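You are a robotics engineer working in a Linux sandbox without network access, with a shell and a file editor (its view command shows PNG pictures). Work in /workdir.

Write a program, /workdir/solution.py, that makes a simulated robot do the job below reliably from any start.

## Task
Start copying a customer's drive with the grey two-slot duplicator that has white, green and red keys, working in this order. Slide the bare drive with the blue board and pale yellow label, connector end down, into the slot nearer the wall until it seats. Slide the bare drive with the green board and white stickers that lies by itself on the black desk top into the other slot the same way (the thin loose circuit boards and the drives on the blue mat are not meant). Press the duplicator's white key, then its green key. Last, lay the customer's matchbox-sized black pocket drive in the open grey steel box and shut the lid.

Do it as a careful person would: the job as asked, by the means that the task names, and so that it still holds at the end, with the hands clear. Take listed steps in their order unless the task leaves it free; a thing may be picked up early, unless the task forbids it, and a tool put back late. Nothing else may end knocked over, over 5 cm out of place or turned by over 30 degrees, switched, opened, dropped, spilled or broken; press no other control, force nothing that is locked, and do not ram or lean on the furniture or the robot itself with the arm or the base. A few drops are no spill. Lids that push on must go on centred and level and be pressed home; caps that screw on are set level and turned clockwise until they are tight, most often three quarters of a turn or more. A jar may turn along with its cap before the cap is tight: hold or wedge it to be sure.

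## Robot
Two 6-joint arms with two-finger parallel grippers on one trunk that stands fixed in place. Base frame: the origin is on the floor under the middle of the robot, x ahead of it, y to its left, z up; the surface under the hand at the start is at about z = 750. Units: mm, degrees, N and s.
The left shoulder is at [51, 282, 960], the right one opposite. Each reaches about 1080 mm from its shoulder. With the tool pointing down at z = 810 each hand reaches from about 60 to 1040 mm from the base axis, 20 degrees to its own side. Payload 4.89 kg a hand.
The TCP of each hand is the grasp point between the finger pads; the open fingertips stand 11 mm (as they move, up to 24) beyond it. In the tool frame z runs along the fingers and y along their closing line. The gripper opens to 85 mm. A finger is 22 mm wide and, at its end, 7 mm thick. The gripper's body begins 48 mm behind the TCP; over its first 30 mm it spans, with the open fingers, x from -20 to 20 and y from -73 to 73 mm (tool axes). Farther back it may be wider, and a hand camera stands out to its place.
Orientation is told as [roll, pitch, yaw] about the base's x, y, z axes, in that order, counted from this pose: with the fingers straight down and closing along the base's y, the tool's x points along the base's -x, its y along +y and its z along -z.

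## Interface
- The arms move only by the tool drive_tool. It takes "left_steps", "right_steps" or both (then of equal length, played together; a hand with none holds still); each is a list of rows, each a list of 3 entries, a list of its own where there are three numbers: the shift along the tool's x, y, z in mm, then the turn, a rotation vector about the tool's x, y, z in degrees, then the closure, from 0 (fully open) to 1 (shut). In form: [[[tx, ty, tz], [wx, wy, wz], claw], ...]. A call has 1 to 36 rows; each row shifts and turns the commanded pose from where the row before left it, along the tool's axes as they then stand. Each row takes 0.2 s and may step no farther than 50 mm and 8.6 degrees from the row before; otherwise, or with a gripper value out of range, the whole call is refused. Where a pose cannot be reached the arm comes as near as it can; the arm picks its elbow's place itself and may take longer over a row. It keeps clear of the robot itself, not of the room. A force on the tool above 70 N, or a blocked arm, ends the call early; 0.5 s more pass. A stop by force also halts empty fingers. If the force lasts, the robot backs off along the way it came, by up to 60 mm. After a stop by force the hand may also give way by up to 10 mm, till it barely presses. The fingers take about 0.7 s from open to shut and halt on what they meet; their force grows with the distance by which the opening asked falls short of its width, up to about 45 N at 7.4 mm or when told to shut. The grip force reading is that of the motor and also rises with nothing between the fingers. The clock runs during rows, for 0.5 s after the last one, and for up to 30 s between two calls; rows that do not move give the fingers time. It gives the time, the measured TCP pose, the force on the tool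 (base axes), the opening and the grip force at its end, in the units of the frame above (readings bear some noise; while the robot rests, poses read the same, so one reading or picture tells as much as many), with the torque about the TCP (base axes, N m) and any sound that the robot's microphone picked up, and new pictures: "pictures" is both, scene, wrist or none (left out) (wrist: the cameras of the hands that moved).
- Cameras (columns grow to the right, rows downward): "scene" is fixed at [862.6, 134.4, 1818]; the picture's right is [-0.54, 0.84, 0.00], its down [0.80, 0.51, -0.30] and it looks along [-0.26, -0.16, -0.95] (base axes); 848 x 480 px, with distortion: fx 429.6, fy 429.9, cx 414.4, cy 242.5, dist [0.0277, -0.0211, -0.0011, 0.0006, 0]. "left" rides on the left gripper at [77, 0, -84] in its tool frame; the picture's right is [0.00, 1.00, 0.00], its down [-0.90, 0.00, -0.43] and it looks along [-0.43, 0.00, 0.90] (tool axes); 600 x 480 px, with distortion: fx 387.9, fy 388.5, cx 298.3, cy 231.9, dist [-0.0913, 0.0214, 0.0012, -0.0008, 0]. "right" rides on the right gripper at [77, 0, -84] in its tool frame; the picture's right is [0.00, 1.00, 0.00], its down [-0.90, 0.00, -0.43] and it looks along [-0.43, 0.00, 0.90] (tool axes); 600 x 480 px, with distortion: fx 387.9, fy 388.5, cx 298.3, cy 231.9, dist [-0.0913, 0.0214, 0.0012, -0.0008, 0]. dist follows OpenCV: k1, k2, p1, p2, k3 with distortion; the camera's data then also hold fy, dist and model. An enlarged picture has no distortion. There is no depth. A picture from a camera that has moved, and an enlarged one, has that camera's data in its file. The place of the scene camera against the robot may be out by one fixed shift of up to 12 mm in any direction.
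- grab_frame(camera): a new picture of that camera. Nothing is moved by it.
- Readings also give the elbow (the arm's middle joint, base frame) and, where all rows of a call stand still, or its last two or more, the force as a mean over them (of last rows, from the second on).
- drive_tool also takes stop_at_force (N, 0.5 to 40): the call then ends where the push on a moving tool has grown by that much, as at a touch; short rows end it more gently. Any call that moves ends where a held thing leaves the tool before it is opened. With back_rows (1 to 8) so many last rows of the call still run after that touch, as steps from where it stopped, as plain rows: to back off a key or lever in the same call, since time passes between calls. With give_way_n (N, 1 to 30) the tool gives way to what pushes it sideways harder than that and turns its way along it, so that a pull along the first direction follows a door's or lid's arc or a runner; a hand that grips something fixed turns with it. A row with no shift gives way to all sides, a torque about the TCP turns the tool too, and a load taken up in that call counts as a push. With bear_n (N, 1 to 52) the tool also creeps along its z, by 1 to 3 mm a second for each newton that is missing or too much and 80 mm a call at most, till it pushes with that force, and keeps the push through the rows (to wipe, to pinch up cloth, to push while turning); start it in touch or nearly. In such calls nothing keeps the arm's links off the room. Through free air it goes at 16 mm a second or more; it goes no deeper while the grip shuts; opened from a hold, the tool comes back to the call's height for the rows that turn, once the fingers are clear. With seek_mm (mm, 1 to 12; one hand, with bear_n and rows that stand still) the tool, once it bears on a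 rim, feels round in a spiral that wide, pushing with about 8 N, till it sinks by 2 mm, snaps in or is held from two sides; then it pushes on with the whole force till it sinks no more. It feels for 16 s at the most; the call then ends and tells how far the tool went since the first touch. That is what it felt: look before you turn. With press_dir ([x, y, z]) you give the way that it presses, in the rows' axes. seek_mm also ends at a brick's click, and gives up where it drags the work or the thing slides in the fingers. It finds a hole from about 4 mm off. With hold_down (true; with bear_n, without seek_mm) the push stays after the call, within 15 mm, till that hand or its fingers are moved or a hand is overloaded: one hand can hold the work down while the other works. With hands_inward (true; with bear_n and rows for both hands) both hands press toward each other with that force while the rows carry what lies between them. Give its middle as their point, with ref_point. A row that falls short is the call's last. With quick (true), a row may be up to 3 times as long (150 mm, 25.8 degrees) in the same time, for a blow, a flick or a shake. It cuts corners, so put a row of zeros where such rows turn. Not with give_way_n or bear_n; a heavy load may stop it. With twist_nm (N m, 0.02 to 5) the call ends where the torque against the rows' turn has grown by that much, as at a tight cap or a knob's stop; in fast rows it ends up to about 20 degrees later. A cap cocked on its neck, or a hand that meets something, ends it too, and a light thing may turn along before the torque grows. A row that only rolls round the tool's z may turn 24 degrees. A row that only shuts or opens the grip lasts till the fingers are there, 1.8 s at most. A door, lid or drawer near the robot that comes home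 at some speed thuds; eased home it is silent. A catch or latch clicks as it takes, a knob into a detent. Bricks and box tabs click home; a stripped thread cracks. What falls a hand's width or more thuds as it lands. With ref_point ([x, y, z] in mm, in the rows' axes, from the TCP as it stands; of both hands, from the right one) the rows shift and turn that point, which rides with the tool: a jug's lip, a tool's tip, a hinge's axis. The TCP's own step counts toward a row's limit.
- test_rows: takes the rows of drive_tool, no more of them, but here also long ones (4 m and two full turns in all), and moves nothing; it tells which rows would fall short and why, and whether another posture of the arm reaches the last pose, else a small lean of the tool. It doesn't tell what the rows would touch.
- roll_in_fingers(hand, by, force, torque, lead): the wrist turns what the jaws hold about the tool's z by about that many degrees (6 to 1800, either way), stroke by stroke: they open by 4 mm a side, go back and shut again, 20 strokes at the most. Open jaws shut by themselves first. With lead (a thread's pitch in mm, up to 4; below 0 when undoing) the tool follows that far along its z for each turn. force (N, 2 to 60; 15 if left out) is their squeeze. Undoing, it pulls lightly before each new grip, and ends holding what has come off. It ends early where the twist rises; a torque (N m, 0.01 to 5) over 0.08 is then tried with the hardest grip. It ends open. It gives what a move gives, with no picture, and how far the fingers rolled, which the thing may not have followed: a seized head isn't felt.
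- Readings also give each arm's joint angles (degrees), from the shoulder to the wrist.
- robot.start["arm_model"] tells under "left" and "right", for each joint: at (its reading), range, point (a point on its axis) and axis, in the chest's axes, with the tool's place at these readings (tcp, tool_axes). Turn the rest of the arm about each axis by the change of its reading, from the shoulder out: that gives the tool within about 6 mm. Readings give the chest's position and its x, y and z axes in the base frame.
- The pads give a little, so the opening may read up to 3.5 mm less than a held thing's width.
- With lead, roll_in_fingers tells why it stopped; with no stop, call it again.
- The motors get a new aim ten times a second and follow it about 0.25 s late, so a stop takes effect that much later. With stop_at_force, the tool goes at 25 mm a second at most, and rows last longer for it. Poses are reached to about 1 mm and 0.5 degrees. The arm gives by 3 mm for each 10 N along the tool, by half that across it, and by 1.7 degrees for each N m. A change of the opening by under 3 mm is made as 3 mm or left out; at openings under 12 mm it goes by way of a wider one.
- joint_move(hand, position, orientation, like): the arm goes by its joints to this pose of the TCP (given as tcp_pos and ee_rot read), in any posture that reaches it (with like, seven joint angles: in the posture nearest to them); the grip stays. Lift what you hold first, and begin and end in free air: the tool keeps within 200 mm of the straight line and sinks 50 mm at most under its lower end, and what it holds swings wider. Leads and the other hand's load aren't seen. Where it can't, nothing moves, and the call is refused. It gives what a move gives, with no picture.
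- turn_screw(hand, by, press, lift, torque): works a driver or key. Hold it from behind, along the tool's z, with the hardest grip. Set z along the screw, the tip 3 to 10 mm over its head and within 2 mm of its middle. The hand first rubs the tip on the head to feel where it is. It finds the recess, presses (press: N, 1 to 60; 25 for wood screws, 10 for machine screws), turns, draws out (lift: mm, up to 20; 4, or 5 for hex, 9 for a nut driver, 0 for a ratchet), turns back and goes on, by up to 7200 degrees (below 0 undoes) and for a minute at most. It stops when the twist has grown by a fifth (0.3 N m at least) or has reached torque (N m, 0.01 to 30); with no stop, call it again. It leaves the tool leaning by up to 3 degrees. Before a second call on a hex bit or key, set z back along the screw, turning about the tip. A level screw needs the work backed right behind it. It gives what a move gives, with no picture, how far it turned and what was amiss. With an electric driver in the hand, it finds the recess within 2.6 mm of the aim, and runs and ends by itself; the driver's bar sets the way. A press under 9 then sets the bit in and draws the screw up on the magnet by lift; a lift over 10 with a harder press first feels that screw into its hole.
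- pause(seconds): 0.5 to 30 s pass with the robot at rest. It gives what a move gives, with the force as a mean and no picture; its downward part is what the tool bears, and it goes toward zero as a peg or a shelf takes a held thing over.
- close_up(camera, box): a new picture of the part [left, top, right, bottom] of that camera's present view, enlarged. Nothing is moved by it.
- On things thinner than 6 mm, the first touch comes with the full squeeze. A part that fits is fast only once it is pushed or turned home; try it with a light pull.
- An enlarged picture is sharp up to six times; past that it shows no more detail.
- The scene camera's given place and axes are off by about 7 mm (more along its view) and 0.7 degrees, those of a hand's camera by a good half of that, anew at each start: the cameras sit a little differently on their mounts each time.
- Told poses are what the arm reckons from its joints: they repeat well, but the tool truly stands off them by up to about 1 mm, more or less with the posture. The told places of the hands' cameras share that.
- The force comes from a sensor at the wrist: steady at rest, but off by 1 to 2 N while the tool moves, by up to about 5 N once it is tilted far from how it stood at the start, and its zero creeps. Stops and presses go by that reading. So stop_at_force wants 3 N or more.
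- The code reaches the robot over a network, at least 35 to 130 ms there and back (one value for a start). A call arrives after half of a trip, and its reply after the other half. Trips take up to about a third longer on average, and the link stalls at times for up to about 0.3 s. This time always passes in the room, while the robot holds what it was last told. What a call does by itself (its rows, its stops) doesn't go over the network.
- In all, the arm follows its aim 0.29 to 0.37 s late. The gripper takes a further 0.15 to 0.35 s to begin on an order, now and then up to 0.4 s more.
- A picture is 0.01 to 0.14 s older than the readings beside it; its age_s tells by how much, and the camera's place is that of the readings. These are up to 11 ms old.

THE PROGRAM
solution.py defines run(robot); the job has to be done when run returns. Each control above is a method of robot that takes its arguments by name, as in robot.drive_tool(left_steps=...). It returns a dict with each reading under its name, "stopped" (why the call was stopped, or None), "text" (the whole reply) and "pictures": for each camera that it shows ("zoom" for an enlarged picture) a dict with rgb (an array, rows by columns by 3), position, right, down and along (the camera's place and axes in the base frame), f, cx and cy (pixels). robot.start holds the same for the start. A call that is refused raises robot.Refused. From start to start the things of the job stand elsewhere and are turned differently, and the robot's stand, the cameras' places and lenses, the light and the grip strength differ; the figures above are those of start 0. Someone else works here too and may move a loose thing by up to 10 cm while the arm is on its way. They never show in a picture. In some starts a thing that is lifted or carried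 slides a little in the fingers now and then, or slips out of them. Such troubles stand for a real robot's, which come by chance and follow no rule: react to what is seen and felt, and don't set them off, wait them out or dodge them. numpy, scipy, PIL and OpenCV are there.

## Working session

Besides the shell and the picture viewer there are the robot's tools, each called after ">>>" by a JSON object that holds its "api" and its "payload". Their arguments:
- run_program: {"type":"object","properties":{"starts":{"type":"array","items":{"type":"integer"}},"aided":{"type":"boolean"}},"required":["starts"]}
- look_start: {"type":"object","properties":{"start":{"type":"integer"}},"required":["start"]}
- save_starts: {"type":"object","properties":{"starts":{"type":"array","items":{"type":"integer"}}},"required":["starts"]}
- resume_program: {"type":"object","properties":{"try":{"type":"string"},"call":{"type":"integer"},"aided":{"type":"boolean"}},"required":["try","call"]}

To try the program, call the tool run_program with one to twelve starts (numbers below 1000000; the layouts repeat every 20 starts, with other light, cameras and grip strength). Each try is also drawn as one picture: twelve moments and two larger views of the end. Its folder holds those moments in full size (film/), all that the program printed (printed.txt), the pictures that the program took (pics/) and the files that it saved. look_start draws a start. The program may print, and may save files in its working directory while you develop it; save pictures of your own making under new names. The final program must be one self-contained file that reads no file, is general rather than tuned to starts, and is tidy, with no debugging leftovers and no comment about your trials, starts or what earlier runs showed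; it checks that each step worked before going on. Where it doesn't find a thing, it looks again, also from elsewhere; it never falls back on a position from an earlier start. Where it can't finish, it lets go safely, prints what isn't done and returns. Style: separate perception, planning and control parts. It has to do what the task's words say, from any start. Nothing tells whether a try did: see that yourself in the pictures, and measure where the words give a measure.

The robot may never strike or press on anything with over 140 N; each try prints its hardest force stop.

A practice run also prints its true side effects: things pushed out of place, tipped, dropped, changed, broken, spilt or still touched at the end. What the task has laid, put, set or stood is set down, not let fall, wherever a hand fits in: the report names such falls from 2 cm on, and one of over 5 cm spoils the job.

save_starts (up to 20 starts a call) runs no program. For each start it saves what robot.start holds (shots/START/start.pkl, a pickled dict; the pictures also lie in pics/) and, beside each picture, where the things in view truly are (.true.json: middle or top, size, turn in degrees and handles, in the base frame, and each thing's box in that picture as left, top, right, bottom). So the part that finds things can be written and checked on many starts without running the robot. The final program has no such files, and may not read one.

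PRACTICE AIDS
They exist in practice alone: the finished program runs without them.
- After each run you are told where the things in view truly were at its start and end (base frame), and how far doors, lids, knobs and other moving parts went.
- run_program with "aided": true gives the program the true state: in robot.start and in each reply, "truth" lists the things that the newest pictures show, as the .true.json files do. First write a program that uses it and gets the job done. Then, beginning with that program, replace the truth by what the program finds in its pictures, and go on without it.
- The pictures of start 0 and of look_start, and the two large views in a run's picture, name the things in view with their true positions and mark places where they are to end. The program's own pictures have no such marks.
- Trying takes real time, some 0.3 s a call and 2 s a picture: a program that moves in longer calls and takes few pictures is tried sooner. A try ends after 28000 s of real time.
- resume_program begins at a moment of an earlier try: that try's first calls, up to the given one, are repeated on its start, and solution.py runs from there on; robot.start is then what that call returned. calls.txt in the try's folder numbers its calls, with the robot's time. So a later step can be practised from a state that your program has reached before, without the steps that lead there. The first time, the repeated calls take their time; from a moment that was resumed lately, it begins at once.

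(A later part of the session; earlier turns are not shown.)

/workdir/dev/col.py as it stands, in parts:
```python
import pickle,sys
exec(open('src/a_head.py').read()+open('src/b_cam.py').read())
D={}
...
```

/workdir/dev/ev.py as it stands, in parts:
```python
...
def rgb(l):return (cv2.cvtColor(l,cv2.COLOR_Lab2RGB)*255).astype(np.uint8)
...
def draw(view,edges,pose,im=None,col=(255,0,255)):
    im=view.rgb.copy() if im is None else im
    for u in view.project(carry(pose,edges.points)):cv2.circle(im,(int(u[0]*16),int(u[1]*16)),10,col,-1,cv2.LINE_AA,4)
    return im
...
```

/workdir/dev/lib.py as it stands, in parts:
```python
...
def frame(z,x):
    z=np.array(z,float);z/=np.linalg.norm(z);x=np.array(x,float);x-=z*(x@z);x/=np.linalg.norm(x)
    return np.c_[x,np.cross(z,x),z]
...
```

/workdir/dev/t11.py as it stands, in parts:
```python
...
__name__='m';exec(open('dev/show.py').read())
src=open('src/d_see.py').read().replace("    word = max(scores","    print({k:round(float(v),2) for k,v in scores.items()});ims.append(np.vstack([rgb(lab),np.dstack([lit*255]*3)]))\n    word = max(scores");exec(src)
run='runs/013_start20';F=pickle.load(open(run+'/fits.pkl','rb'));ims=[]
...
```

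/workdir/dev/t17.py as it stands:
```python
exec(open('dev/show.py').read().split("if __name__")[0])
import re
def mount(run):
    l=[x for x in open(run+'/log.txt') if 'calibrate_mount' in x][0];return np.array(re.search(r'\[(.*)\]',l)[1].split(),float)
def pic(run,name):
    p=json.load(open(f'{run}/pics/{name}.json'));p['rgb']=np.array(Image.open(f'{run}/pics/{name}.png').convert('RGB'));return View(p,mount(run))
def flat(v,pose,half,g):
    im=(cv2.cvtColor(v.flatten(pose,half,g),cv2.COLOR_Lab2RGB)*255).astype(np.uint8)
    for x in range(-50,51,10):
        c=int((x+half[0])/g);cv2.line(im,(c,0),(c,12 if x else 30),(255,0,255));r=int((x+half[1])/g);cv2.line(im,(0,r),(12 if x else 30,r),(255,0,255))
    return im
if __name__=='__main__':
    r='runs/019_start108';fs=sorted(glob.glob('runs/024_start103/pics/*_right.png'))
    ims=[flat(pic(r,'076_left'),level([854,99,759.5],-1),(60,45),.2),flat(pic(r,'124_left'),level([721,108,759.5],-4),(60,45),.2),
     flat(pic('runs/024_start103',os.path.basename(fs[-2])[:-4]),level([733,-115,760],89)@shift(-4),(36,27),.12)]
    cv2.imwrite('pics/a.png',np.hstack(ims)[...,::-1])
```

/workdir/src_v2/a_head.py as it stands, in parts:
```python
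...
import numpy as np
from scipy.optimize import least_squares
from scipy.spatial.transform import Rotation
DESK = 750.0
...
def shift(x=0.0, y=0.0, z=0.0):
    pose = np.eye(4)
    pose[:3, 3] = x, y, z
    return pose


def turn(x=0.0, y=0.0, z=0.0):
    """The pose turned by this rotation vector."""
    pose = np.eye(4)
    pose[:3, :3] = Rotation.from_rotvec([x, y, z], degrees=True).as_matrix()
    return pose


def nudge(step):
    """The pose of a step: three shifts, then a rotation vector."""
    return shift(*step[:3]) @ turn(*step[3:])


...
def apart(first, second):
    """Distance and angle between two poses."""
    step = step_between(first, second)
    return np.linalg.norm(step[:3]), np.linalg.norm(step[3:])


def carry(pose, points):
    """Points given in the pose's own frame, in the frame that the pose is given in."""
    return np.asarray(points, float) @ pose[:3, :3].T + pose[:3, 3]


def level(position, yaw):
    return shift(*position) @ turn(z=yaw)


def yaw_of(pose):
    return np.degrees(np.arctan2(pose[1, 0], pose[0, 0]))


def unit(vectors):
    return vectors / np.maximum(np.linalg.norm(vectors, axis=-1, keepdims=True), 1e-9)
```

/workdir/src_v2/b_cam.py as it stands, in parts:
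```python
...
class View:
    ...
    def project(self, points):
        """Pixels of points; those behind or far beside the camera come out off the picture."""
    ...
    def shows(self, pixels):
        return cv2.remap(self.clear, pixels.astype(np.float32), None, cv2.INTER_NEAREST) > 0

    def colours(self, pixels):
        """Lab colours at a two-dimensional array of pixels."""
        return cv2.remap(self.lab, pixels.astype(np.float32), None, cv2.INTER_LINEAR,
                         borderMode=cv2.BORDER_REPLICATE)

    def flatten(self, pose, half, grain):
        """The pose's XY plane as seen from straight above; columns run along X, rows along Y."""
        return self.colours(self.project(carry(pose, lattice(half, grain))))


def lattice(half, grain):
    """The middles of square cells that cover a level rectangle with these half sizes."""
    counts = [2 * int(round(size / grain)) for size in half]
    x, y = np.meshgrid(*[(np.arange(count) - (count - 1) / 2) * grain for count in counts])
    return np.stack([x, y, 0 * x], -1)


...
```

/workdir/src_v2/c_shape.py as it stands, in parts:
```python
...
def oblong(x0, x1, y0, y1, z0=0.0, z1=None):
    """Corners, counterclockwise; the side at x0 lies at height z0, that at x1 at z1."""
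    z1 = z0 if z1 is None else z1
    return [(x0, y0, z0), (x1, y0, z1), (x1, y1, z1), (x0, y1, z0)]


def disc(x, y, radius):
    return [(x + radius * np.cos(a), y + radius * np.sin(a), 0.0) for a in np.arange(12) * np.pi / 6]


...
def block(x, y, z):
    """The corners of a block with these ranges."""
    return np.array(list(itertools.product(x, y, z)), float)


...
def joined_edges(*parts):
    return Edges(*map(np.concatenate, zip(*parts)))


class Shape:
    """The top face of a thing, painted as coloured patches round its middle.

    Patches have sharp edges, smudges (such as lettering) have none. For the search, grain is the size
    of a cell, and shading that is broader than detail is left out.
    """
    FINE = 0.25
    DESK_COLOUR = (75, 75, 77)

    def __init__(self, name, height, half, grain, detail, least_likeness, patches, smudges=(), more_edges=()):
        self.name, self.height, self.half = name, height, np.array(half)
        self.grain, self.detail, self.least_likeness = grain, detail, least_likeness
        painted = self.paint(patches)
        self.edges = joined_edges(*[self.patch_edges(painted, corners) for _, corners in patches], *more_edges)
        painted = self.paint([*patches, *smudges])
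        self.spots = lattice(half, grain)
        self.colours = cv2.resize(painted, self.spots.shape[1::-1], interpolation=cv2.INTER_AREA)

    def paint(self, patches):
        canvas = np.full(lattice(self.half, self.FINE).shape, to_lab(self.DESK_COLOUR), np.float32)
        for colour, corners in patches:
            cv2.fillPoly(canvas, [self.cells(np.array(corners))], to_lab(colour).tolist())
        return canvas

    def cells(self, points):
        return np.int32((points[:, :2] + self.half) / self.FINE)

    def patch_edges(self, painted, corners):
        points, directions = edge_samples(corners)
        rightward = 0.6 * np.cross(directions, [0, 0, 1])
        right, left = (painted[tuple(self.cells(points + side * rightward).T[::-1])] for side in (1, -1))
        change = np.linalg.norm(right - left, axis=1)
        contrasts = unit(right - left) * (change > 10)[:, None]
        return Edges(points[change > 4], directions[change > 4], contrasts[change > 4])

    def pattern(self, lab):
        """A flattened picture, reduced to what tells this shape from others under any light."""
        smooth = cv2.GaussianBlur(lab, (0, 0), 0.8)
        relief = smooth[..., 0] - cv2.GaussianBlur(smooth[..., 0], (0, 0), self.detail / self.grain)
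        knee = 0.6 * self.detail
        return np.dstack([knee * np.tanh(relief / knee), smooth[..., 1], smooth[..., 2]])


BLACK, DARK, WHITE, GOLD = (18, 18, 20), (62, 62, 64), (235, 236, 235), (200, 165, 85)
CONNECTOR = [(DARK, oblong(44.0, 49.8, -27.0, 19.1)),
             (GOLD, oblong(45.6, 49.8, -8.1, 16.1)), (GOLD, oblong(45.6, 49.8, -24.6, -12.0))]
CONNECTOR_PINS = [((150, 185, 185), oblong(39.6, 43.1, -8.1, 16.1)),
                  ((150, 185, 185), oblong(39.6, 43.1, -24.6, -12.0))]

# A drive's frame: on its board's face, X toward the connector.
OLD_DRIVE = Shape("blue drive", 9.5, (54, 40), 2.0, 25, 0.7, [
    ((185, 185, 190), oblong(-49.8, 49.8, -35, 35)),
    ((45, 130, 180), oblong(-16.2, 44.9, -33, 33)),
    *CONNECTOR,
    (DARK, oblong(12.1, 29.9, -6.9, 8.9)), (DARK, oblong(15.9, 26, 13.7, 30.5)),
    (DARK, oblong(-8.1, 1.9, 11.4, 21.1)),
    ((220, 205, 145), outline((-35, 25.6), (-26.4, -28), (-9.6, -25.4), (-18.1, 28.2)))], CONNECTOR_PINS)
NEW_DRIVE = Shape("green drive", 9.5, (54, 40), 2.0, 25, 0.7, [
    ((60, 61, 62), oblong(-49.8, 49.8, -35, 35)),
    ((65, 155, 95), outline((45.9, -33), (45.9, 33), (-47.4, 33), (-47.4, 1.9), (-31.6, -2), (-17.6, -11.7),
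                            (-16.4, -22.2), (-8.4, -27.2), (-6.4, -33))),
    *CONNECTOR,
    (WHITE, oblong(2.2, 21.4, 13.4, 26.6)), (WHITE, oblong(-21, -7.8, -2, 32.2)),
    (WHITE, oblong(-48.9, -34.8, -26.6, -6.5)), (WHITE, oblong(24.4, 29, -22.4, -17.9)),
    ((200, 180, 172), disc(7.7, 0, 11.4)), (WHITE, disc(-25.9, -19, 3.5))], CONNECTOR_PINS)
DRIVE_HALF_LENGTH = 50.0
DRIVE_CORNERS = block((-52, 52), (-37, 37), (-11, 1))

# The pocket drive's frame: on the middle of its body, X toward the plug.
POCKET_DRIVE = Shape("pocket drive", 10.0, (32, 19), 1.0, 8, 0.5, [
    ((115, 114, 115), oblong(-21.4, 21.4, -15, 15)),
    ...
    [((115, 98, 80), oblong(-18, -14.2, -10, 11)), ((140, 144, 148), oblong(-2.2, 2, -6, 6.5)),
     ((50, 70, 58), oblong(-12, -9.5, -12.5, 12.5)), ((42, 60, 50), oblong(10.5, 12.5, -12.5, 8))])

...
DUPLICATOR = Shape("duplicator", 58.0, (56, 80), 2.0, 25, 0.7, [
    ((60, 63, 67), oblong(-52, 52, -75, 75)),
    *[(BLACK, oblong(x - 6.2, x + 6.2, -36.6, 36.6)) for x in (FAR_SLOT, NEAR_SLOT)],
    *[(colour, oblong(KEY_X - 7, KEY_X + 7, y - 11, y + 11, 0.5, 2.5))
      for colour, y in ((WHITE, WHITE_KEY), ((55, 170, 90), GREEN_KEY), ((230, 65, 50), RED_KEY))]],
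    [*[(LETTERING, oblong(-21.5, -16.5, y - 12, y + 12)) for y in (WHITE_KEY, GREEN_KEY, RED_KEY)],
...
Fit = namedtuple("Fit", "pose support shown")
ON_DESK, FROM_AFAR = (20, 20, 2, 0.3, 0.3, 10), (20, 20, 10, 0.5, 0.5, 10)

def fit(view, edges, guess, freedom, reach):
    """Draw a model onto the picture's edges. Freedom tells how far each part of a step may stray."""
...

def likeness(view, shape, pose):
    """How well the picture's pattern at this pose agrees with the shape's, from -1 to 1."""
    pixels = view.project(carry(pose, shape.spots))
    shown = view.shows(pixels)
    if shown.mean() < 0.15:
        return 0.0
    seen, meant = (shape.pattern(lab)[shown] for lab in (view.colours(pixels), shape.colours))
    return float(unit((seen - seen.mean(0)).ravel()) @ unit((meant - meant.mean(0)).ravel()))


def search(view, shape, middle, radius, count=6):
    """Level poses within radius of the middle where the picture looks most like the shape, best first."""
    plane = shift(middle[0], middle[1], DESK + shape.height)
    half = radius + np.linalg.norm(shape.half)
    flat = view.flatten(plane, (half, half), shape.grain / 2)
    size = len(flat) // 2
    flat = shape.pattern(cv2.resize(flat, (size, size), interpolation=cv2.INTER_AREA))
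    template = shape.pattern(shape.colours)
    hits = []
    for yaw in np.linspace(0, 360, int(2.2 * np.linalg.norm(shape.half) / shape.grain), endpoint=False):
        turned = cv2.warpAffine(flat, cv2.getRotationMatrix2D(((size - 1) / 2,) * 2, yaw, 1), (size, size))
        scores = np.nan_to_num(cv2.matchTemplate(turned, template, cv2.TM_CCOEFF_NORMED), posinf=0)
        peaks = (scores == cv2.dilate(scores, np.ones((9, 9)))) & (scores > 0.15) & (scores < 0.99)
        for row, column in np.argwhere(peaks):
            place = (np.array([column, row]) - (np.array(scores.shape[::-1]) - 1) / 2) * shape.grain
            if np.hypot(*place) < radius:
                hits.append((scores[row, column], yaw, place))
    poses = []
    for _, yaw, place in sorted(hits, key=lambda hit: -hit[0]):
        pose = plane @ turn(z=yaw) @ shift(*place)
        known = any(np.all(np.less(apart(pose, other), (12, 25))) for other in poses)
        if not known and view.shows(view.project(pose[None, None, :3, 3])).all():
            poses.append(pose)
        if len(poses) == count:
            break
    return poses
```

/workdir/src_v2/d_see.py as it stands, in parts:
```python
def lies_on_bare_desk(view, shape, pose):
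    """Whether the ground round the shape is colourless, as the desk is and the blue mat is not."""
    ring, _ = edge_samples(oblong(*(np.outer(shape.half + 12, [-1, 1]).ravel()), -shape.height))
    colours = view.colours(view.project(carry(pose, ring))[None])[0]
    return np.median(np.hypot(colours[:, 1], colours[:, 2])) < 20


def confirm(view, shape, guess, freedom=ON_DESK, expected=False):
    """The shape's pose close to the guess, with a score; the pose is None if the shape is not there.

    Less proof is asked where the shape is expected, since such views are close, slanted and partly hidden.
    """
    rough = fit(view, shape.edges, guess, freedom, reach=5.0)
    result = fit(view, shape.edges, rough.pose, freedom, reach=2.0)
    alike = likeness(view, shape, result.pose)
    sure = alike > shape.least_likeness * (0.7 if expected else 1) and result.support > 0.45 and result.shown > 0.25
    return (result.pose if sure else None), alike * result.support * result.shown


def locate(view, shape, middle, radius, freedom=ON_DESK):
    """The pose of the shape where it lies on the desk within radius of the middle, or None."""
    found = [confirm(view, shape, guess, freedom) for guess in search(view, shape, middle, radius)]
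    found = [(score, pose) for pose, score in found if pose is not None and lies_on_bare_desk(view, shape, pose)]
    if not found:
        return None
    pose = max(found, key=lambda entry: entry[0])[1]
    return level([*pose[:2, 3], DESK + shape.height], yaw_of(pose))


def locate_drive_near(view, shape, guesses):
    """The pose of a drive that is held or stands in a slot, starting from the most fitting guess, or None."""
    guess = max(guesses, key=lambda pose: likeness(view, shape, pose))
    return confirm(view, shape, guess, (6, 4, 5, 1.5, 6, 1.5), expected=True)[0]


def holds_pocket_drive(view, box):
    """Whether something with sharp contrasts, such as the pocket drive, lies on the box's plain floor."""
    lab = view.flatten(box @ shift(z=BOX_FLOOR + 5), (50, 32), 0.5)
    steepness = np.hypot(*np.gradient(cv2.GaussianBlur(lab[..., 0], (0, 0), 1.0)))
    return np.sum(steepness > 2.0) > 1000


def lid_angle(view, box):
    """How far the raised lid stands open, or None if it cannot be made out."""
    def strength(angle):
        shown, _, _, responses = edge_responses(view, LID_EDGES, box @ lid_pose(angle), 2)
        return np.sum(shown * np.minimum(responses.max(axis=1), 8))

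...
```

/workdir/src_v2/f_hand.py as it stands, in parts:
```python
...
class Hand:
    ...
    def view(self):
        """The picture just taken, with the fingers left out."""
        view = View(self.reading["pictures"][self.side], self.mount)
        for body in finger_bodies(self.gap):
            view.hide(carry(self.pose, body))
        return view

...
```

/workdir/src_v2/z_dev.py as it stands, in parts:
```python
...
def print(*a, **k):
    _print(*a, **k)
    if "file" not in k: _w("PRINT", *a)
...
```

View /workdir/pics/a.png

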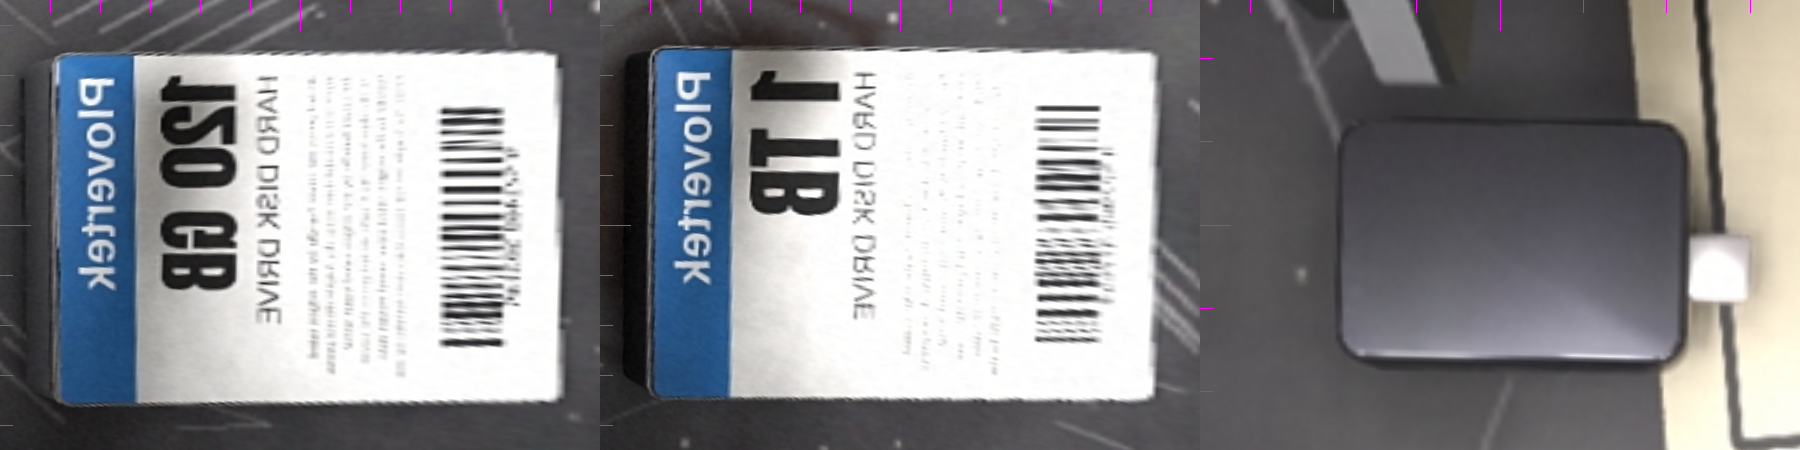

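```bash
cd /workdir; python - <<'E'
p='src/a_head.py';s=open(p).read()
s=s.replace("from scipy.optimize import least_squares","from scipy.optimize import least_squares, minimize")
open(p,'w').write(s)

p='src/c_shape.py';s=open(p).read()
a=s.index('class Shape:');b=s.index('    def paint(')
s=s[:a]+'''class Shape:
    """The top face of a thing, painted as coloured patches round its middle.

    Patches have sharp edges, smudges (such as lettering) have none. For the search, grain is the size
    of a cell, and shading that is broader than detail is left out. A thing that can be turned over has
    a second shape as its back.
    """
    FINE = 0.25
    DESK_COLOUR = (75, 75, 77)

    def __init__(self, name, height, half, grain, detail, least_likeness, patches, smudges=(), more_edges=(),
                 back=None):
        self.name, self.height, self.half = name, height, np.array(half)
        self.grain, self.detail, self.least_likeness = grain, detail, least_likeness
        self.back, self.over = back, shift(z=-height) @ turn(x=180)
        x, y, _ = np.concatenate([corners for _, corners in patches]).T
        self.corners = block((x.min(), x.max()), (y.min(), y.max()), (-height, 0))
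        self.length, self.width = np.ptp(x), np.ptp(y)
        painted = self.paint(patches)
        self.edges = joined_edges(*[self.patch_edges(painted, corners) for _, corners in patches], *more_edges)
        painted = self.paint([*patches, *smudges])
        self.spots = lattice(half, grain)
        self.colours = cv2.resize(painted, self.spots.shape[1::-1], interpolation=cv2.INTER_AREA)
        self.template = self.pattern(self.colours)

'''+s[b:]
s=s.replace('''        return np.dstack([knee * np.tanh(relief / knee), smooth[..., 1], smooth[..., 2]])
''','''        return np.dstack([knee * np.tanh(relief / knee), smooth[..., 1], smooth[..., 2]])

    def face_toward(self, view, pose):
        """The face that the camera sees of the thing at this pose, and that face's pose in the thing's frame."""
        from_behind = (view.pose - pose)[:3, 3] @ pose[:3, 2] < 0
        return (self.back, self.over) if self.back and from_behind else (self, np.eye(4))
''')
s=s.replace('''# A drive's frame: on its board's face, X toward the connector.
''','''# A drive's frame: on its board's face, X toward the connector. Both drives have the same kind of cover.
COVER = Shape("drive cover", 9.5, (54, 40), 2.0, 25, 0.7, [
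    (WHITE, oblong(-34.8, 49.8, -34.6, 34.6)), ((50, 115, 180), oblong(-49.5, -34.8, -34.6, 34.6))],
    [((130, 165, 205), oblong(-44.5, -38.5, -30, 12)), ((95, 95, 95), oblong(-29.5, -14.5, -30, -2)),
     ((175, 175, 175), oblong(-29.5, -14.5, -2, 12.5)), ((185, 185, 185), oblong(-10.5, -6, -30, 19)),
     ((140, 140, 140), oblong(26.3, 38.8, -24, 24))])
''')
s=s.replace("(-18.1, 28.2)))], CONNECTOR_PINS)","(-18.1, 28.2)))], CONNECTOR_PINS, back=COVER)")
s=s.replace("(WHITE, disc(-25.9, -19, 3.5))], CONNECTOR_PINS)","(WHITE, disc(-25.9, -19, 3.5))], CONNECTOR_PINS, back=COVER)")
s=s.replace('''DRIVE_HALF_LENGTH = 50.0
DRIVE_CORNERS = block((-52, 52), (-37, 37), (-11, 1))
''','')
s=s.replace('''POCKET_DRIVE = Shape(''','''POCKET_BACK = Shape("pocket drive's back", 10.0, (32, 19), 1.0, 8, 0.5, [
    ((28, 28, 30), oblong(-21.4, 21.4, -15, 15)), ((64, 64, 72), oblong(-20.2, 20.2, -13.8, 13.8)),
    ((200, 195, 192), oblong(21.4, 28.2, -2.6, 6, -2))])
POCKET_DRIVE = Shape(''')
s=s.replace("((42, 60, 50), oblong(10.5, 12.5, -12.5, 8))])","((42, 60, 50), oblong(10.5, 12.5, -12.5, 8))], back=POCKET_BACK)")
s=s.replace("ON_DESK, FROM_AFAR = (20, 20, 2, 0.3, 0.3, 10), (20, 20, 10, 0.5, 0.5, 10)",
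"ON_DESK, FROM_AFAR, ANYHOW = (20, 20, 2, 0.3, 0.3, 10), (20, 20, 10, 0.5, 0.5, 10), (20, 20, 20, 10, 10, 10)")
a=s.index('def likeness(')
s=s[:a]+'''def likeness(view, shape, pose):
    """How well the picture's pattern at this pose agrees with the shape's, from -1 to 1."""
    pixels = view.project(carry(pose, shape.spots))
    shown = view.shows(pixels)
    if shown.mean() < 0.15:
        return 0.0
    seen, meant = shape.pattern(view.colours(pixels))[shown], shape.template[shown]
    return float(unit((seen - seen.mean(0)).ravel()) @ unit((meant - meant.mean(0)).ravel()))


def likeliest_near(view, shape, guess):
    """The pose, however tilted, in the guess's neighbourhood at which the picture looks most like the shape."""
    sight = unit((guess - view.pose)[:3, 3])

    def varied(change):
        return shift(*15 * change[0] * sight) @ guess @ nudge(change[1:] @ [[3, 0, 0, 0, 0, 0], [0, 3, 0, 0, 0, 0],
                                                                            [0, 0, 0, 12, 0, 0], [0, 0, 0, 0, 12, 0],
                                                                            [0, 0, 0, 0, 0, 4]])

    options = {"initial_simplex": np.eye(7, 6) - 0.15, "maxfev": 250}
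    return varied(minimize(lambda change: -likeness(view, shape, varied(change)), np.zeros(6),
                           method="Nelder-Mead", options=options).x)


def matches(view, shape, plane, radius, coarseness=1):
    """Scores and poses in a plane, within radius of its origin, where the picture looks like the shape."""
    def shrunk(image, times):
        return cv2.resize(image, None, fx=1 / times, fy=1 / times, interpolation=cv2.INTER_AREA)

    grain = shape.grain * coarseness
    half = grain * np.ceil((radius + np.linalg.norm(shape.half)) / grain)
    flat = shrunk(shape.pattern(shrunk(view.flatten(plane, (half, half), shape.grain / 2), 2)), coarseness)
    template, size = shrunk(shape.template, coarseness), len(flat)
    for yaw in np.linspace(0, 360, int(2.2 * np.linalg.norm(shape.half) / grain), endpoint=False):
        turned = cv2.warpAffine(flat, cv2.getRotationMatrix2D(((size - 1) / 2,) * 2, yaw, 1), (size, size))
        scores = np.nan_to_num(cv2.matchTemplate(turned, template, cv2.TM_CCOEFF_NORMED), posinf=0)
        peaks = (scores == cv2.dilate(scores, np.ones((9, 9)))) & (scores > 0.15 * coarseness) & (scores < 0.99)
        axes = plane @ turn(z=yaw)
        for row, column in np.argwhere(peaks):
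            place = (np.array([column, row]) - (np.array(scores.shape[::-1]) - 1) / 2) * grain
            if np.hypot(*place) < radius:
                yield scores[row, column], axes @ shift(*place)


def best_distinct(view, hits, count):
    """The best scoring poses in view that differ from each other."""
    poses = []
    for _, pose in sorted(hits, key=lambda hit: -hit[0]):
        known = any(np.all(np.less(apart(pose, other), (12, 25))) for other in poses)
        if not known and view.shows(view.project(pose[None, None, :3, 3])).all():
            poses.append(pose)
        if len(poses) == count:
            break
    return poses
'''
open(p,'w').write(s)

p='src/d_see.py';s=open(p).read()
a=s.index('def confirm(');b=s.index('def holds_pocket_drive')
s=s[:a]+'''def confirm(view, shape, guess, freedom=ON_DESK, expected=False):
    """The thing's pose close to the guess, with a score; the pose is None if the thing is not there.

    Less proof is asked where the thing is expected, since such views are close, slanted and partly hidden.
    """
    face, over = shape.face_toward(view, guess)
    rough = fit(view, face.edges, guess @ over, freedom, reach=5.0)
    result = fit(view, face.edges, rough.pose, freedom, reach=2.0)
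    alike = likeness(view, face, result.pose)
    sure = alike > face.least_likeness * (0.7 if expected else 1) and result.support > 0.45 and result.shown > 0.25
    return (result.pose @ over if sure else None), alike * result.support * result.shown


def surest(found):
    """The pose with the best score among those that were confirmed, or None."""
    found = [(pose, score) for pose, score in found if pose is not None]
    return max(found, key=lambda entry: entry[1])[0] if found else None


def lies_flat(shape, pose):
    return carry(pose, shape.corners)[:, 2].max() < DESK + shape.height + 4


def laid_flat(shape, pose):
    """The pose made level on the desk, with the same face up."""
    lying = level([*pose[:2, 3], DESK + shape.height], yaw_of(pose))
    return lying if pose[2, 2] > 0 else lying @ shape.over


def locate(view, shape, middle, radius, freedom=ON_DESK, expected=False):
    """The pose of a thing where it lies face up on the desk within radius of the middle, or None."""
    guesses = best_distinct(view, matches(view, shape, shift(*middle, DESK + shape.height), radius), 6)
    guesses += [guess @ turn(z=180) for guess in guesses[:2]]
    pose = surest(confirm(view, shape, guess, freedom, expected) for guess in guesses
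                  if lies_on_bare_desk(view, shape, guess))
    return None if pose is None else laid_flat(shape, pose)


def locate_fallen(view, shape, middle, radius):
    """The pose of a thing that may lie, lean or stand in any way near the middle, or None."""
    centre = shift(*middle, DESK + 30)
    slopes = [np.eye(4)] + [turn(z=heading) @ turn(y=tilt) for tilt in (35, 65, 90) for heading in range(0, 360, 45)]
    planes = [centre @ slope @ shift(z=offset) for slope in slopes for offset in (-90, -55, -20, 15, 50, 85)
              if unit((view.pose - centre)[:3, 3]) @ slope[:3, 2] > 0.5]

    def may_rest(pose):
        return DESK - 20 < carry(pose, shape.corners)[:, 2].min() < DESK + DUPLICATOR.height + 20

    found = []
    for face, over in ((shape, np.eye(4)), (shape.back, shape.over)):
        hits = [hit for plane in planes for hit in matches(view, face, plane, radius, 2) if may_rest(hit[1])]
        guesses = [likeliest_near(view, face, guess) for guess in best_distinct(view, hits, 12)]
        found += [confirm(view, shape, guess @ over, ANYHOW) for guess in guesses if may_rest(guess)]
    return surest(found)


def locate_drive_near(view, shape, guesses):
    """The pose of a drive that is held or stands in a slot, starting from the most fitting guess, or None."""
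    face, over = shape.face_toward(view, guesses[0])
    guess = max(guesses, key=lambda pose: likeness(view, face, pose @ over))
    return confirm(view, shape, guess, (6, 4, 5, 1.5, 6, 1.5), expected=True)[0]


def has_moved(view, shape, pose):
    """Whether enough of a thing's place is in view to tell that its edges are no longer there."""
    result = fit(view, shape.edges, pose, ON_DESK, reach=4.0)
    return result.shown > 0.25 and (result.support < 0.45 or apart(result.pose, pose)[0] > 6)


'''+s[b:]
open(p,'w').write(s)
E
cat dev/ev.py | head -20; cat > dev/t18.py <<'E'
exec(open('dev/t17.py').read().split("if __name__=='__main__':\n    r=")[0])
import time
def pic2(run,name):
    v=pic(run,name) if '023' not in run else None
    return v
cases=[('runs/018_start124','166_left',NEW_DRIVE,(978,49),(932,109,785)),('runs/018_start124','169_left',NEW_DRIVE,(950,49),(932,109,785)),
('runs/019_start108','073_left',OLD_DRIVE,(840,100),(854,99,755)),('runs/019_start108','122_left',NEW_DRIVE,(680,120),(721,108,755)),
('runs/024_start103',os.path.basename(sorted(glob.glob('runs/024_start103/pics/*_right.png'))[-3])[:-4],POCKET_DRIVE,(700,-60),(733,-115,755))]
ims=[]
for run,name,sh,mid,tr in cases:
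    v=pic(run,name);t=time.time();p=locate_fallen(v,sh,mid,150);print(name,time.time()-t)
    if p is not None:
        print(carry(p,(0,0,-4.75)),tr,p[:3,2],p[:3,0],confirm(v,sh,p,ANYHOW)[1]);f,o=sh.face_toward(v,p);ims.append(draw(v,f.edges,p@o,v.rgb.copy()))
cv2.imwrite('pics/a.png',np.hstack(ims)[...,::-1])
E
python dev/t18.py
```

```text
import pickle,sys,time,glob
exec(''.join(open(f).read() for f in sorted(glob.glob('src/[a-d]_*.py'))))
def rgb(l):return (cv2.cvtColor(l,cv2.COLOR_Lab2RGB)*255).astype(np.uint8)
def truth(T,shape):
    if shape in(OLD_DRIVE,NEW_DRIVE):
        t=T['old customer drive' if shape is OLD_DRIVE else 'new blank drive'];return level([*t['centre'][:2],759.5],t['yaw']-90)
    if shape is POCKET_DRIVE:
        t=T['small pocket drive'];return level([*t['centre'][:2],760],t['yaw']+90)@shift(-4)
    if shape is DUPLICATOR:
        t=T["duplicator's target bay"];return level([*t['top'][:2],808],t['yaw']+90)@shift(6)
    if shape is BOX:
        t=T['steel drive box'];return level([*t['top'][:2],784],t['yaw']+90)@shift(-7)
def draw(view,edges,pose,im=None,col=(255,0,255)):
    im=view.rgb.copy() if im is None else im
    for u in view.project(carry(pose,edges.points)):cv2.circle(im,(int(u[0]*16),int(u[1]*16)),10,col,-1,cv2.LINE_AA,4)
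    return im
np.set_printoptions(precision=1,suppress=True,linewidth=200)
166_left 24.189844846725464
[931.9 108.  785.1] (932, 109, 785) [-0.6 -0.   0.8] [-0.8  0.  -0.6] 0.6903571926759762
169_left 16.554570198059082
073_left 21.70941925048828
[853.6  99.4 756.7] (854, 99, 755) [-0.  0. -1.] [ 1. -0. -0.] 0.8174463889815591
122_left 21.188289165496826
[852.8  99.5 756.8] (721, 108, 755) [-0.  0. -1.] [ 1. -0. -0.] 0.9008642082864587
064_right 54.982582092285156
```

```bash
cd /workdir; cat build.sh; wc -l src/*.py; cat src/a_head.py src/b_cam.py
```

```text
#!/bin/sh
cd /workdir
cat src/[a-g]_*.py > solution.py
[ "$1" = final ] || cat src/z_dev.py >> solution.py
python -c "exec(open('solution.py').read())" && rm -f log.txt && wc -l solution.py
   65 src/a_head.py
  101 src/b_cam.py
  290 src/c_shape.py
  120 src/d_see.py
  200 src/e_plan.py
  183 src/f_hand.py
  365 src/g_job.py
   68 src/z_dev.py
 1392 total
"""Load and start a drive duplicator, then put a pocket drive away in a steel box.

Lengths are in mm, angles in degrees and forces in N. A pose is a 4x4 matrix in the base frame.
"""
import itertools
from collections import namedtuple
from contextlib import suppress

import cv2
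import numpy as np
from scipy.optimize import least_squares, minimize
from scipy.spatial.transform import Rotation

DESK = 750.0


# ======================================================================================
# Geometry
# ======================================================================================

def shift(x=0.0, y=0.0, z=0.0):
    pose = np.eye(4)
    pose[:3, 3] = x, y, z
    return pose


def turn(x=0.0, y=0.0, z=0.0):
    """The pose turned by this rotation vector."""
    pose = np.eye(4)
    pose[:3, :3] = Rotation.from_rotvec([x, y, z], degrees=True).as_matrix()
    return pose


def nudge(step):
    """The pose of a step: three shifts, then a rotation vector."""
    return shift(*step[:3]) @ turn(*step[3:])


def step_between(start, end):
    """The step, in the axes of start, that leads from start to end."""
    change = np.linalg.inv(start) @ end
    return np.r_[change[:3, 3], Rotation.from_matrix(change[:3, :3]).as_rotvec(degrees=True)]


def apart(first, second):
    """Distance and angle between two poses."""
    step = step_between(first, second)
    return np.linalg.norm(step[:3]), np.linalg.norm(step[3:])


def carry(pose, points):
    """Points given in the pose's own frame, in the frame that the pose is given in."""
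    return np.asarray(points, float) @ pose[:3, :3].T + pose[:3, 3]


def level(position, yaw):
    return shift(*position) @ turn(z=yaw)


def yaw_of(pose):
    return np.degrees(np.arctan2(pose[1, 0], pose[0, 0]))


def unit(vectors):
    return vectors / np.maximum(np.linalg.norm(vectors, axis=-1, keepdims=True), 1e-9)


# ======================================================================================
# Perception
# ======================================================================================

class View:
    """A picture with its camera. The mount is a step that corrects the camera's told place."""

    def __init__(self, picture, mount=np.zeros(6)):
        self.rgb = picture["rgb"]
        self.lab = cv2.cvtColor(self.rgb.astype(np.float32) / 255, cv2.COLOR_RGB2Lab)
        self.told = shift(*picture["position"])
        axes = np.c_[picture["right"], picture["down"], picture["along"]]
        self.told[:3, :3] = Rotation.from_matrix(axes).as_matrix()
        self.pose = self.told @ nudge(mount)
        self.focal = np.array([picture["f"], picture.get("fy", picture["f"])])
        self.middle = np.array([picture["cx"], picture["cy"]])
        self.distortion = np.array(picture.get("dist", np.zeros(5)), float)
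        self.clear = np.zeros(self.rgb.shape[:2], np.uint8)
        self.clear[2:-2, 2:-2] = 1

    def project(self, points):
        """Pixels of points; those behind or far beside the camera come out off the picture."""
        local = (points - self.pose[:3, 3]) @ self.pose[:3, :3]
        depth = np.maximum(local[..., 2], 1e-3)
        x, y = np.clip(local[..., 0] / depth, -1.5, 1.5), np.clip(local[..., 1] / depth, -1.5, 1.5)
        k1, k2, p1, p2, k3 = self.distortion
        r2 = x * x + y * y
        radial = 1 + r2 * (k1 + r2 * (k2 + r2 * k3))
        bent = np.stack([x * radial + 2 * p1 * x * y + p2 * (r2 + 2 * x * x),
                         y * radial + 2 * p2 * x * y + p1 * (r2 + 2 * y * y)], -1)
        return bent * self.focal + self.middle

    def rays(self, pixels):
        """Unit directions of pixels in the camera's own axes."""
        matrix = np.diag([*self.focal, 1.0])
        matrix[:2, 2] = self.middle
        flat = cv2.undistortPoints(np.float64(pixels).reshape(-1, 1, 2), matrix, self.distortion)
        return unit(np.c_[flat.reshape(-1, 2), np.ones(len(flat))])

    def scale(self, point):
        """Pixels per mm at a point."""
        return self.focal[0] / max((point - self.pose[:3, 3]) @ self.pose[:3, 2], 1.0)

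    def hide(self, corners):
        """Leave out of account what lies behind the body with these corners."""
        cv2.fillConvexPoly(self.clear, cv2.convexHull(np.int32(self.project(corners))), 0)

    def shows(self, pixels):
        return cv2.remap(self.clear, pixels.astype(np.float32), None, cv2.INTER_NEAREST) > 0

    def colours(self, pixels):
        """Lab colours at a two-dimensional array of pixels."""
        return cv2.remap(self.lab, pixels.astype(np.float32), None, cv2.INTER_LINEAR,
                         borderMode=cv2.BORDER_REPLICATE)

    def flatten(self, pose, half, grain):
        """The pose's XY plane as seen from straight above; columns run along X, rows along Y."""
        return self.colours(self.project(carry(pose, lattice(half, grain))))


def lattice(half, grain):
    """The middles of square cells that cover a level rectangle with these half sizes."""
    counts = [2 * int(round(size / grain)) for size in half]
    x, y = np.meshgrid(*[(np.arange(count) - (count - 1) / 2) * grain for count in counts])
    return np.stack([x, y, 0 * x], -1)


def calibrate_mount(views):
    """The mount error of a hand camera that makes its rays to common features meet, or None."""
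    sift = cv2.SIFT_create(contrastThreshold=0.015)
    features = [sift.detectAndCompute(cv2.cvtColor(view.rgb, cv2.COLOR_RGB2GRAY), None) for view in views]

    def misses(mount, first, second, rays, others):
        one, two = first.told @ nudge(mount), second.told @ nudge(mount)
        rays, others, base = rays @ one[:3, :3].T, others @ two[:3, :3].T, two[:3, 3] - one[:3, 3]
        across = np.cross(rays, others)
        sine = np.maximum(np.linalg.norm(across, axis=1), 1e-6)
        reach = np.sum(np.cross(base, others) * across, axis=1) / sine ** 2
        return across @ base / sine, one[2, 3] + reach * rays[:, 2], sine

    pairs = []
    for i, j in itertools.combinations(range(len(views)), 2):
        found = cv2.BFMatcher().knnMatch(features[i][1], features[j][1], k=2)
        found = [best for best, second in found if best.distance < 0.7 * second.distance]
        if len(found) >= 8:
            rays = views[i].rays([features[i][0][match.queryIdx].pt for match in found])
            others = views[j].rays([features[j][0][match.trainIdx].pt for match in found])
            miss, height, sine = misses(np.zeros(6), views[i], views[j], rays, others)
            good = (np.abs(miss) < 20) & (np.abs(height - DESK - 20) < 70) & (sine > 0.1)
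            if good.sum() >= 6:
                pairs.append((views[i], views[j], rays[good][:150], others[good][:150]))
    if len(pairs) < 4:
        return None

    def residuals(mount):
        return np.concatenate([misses(mount, *pair)[0] for pair in pairs] + [mount / [3, 3, 3, 0.3, 0.3, 0.3]])

    result = least_squares(residuals, np.zeros(6), loss="soft_l1", f_scale=0.3)
    return result.x if np.median(np.abs(result.fun)) < 1.0 else None
```

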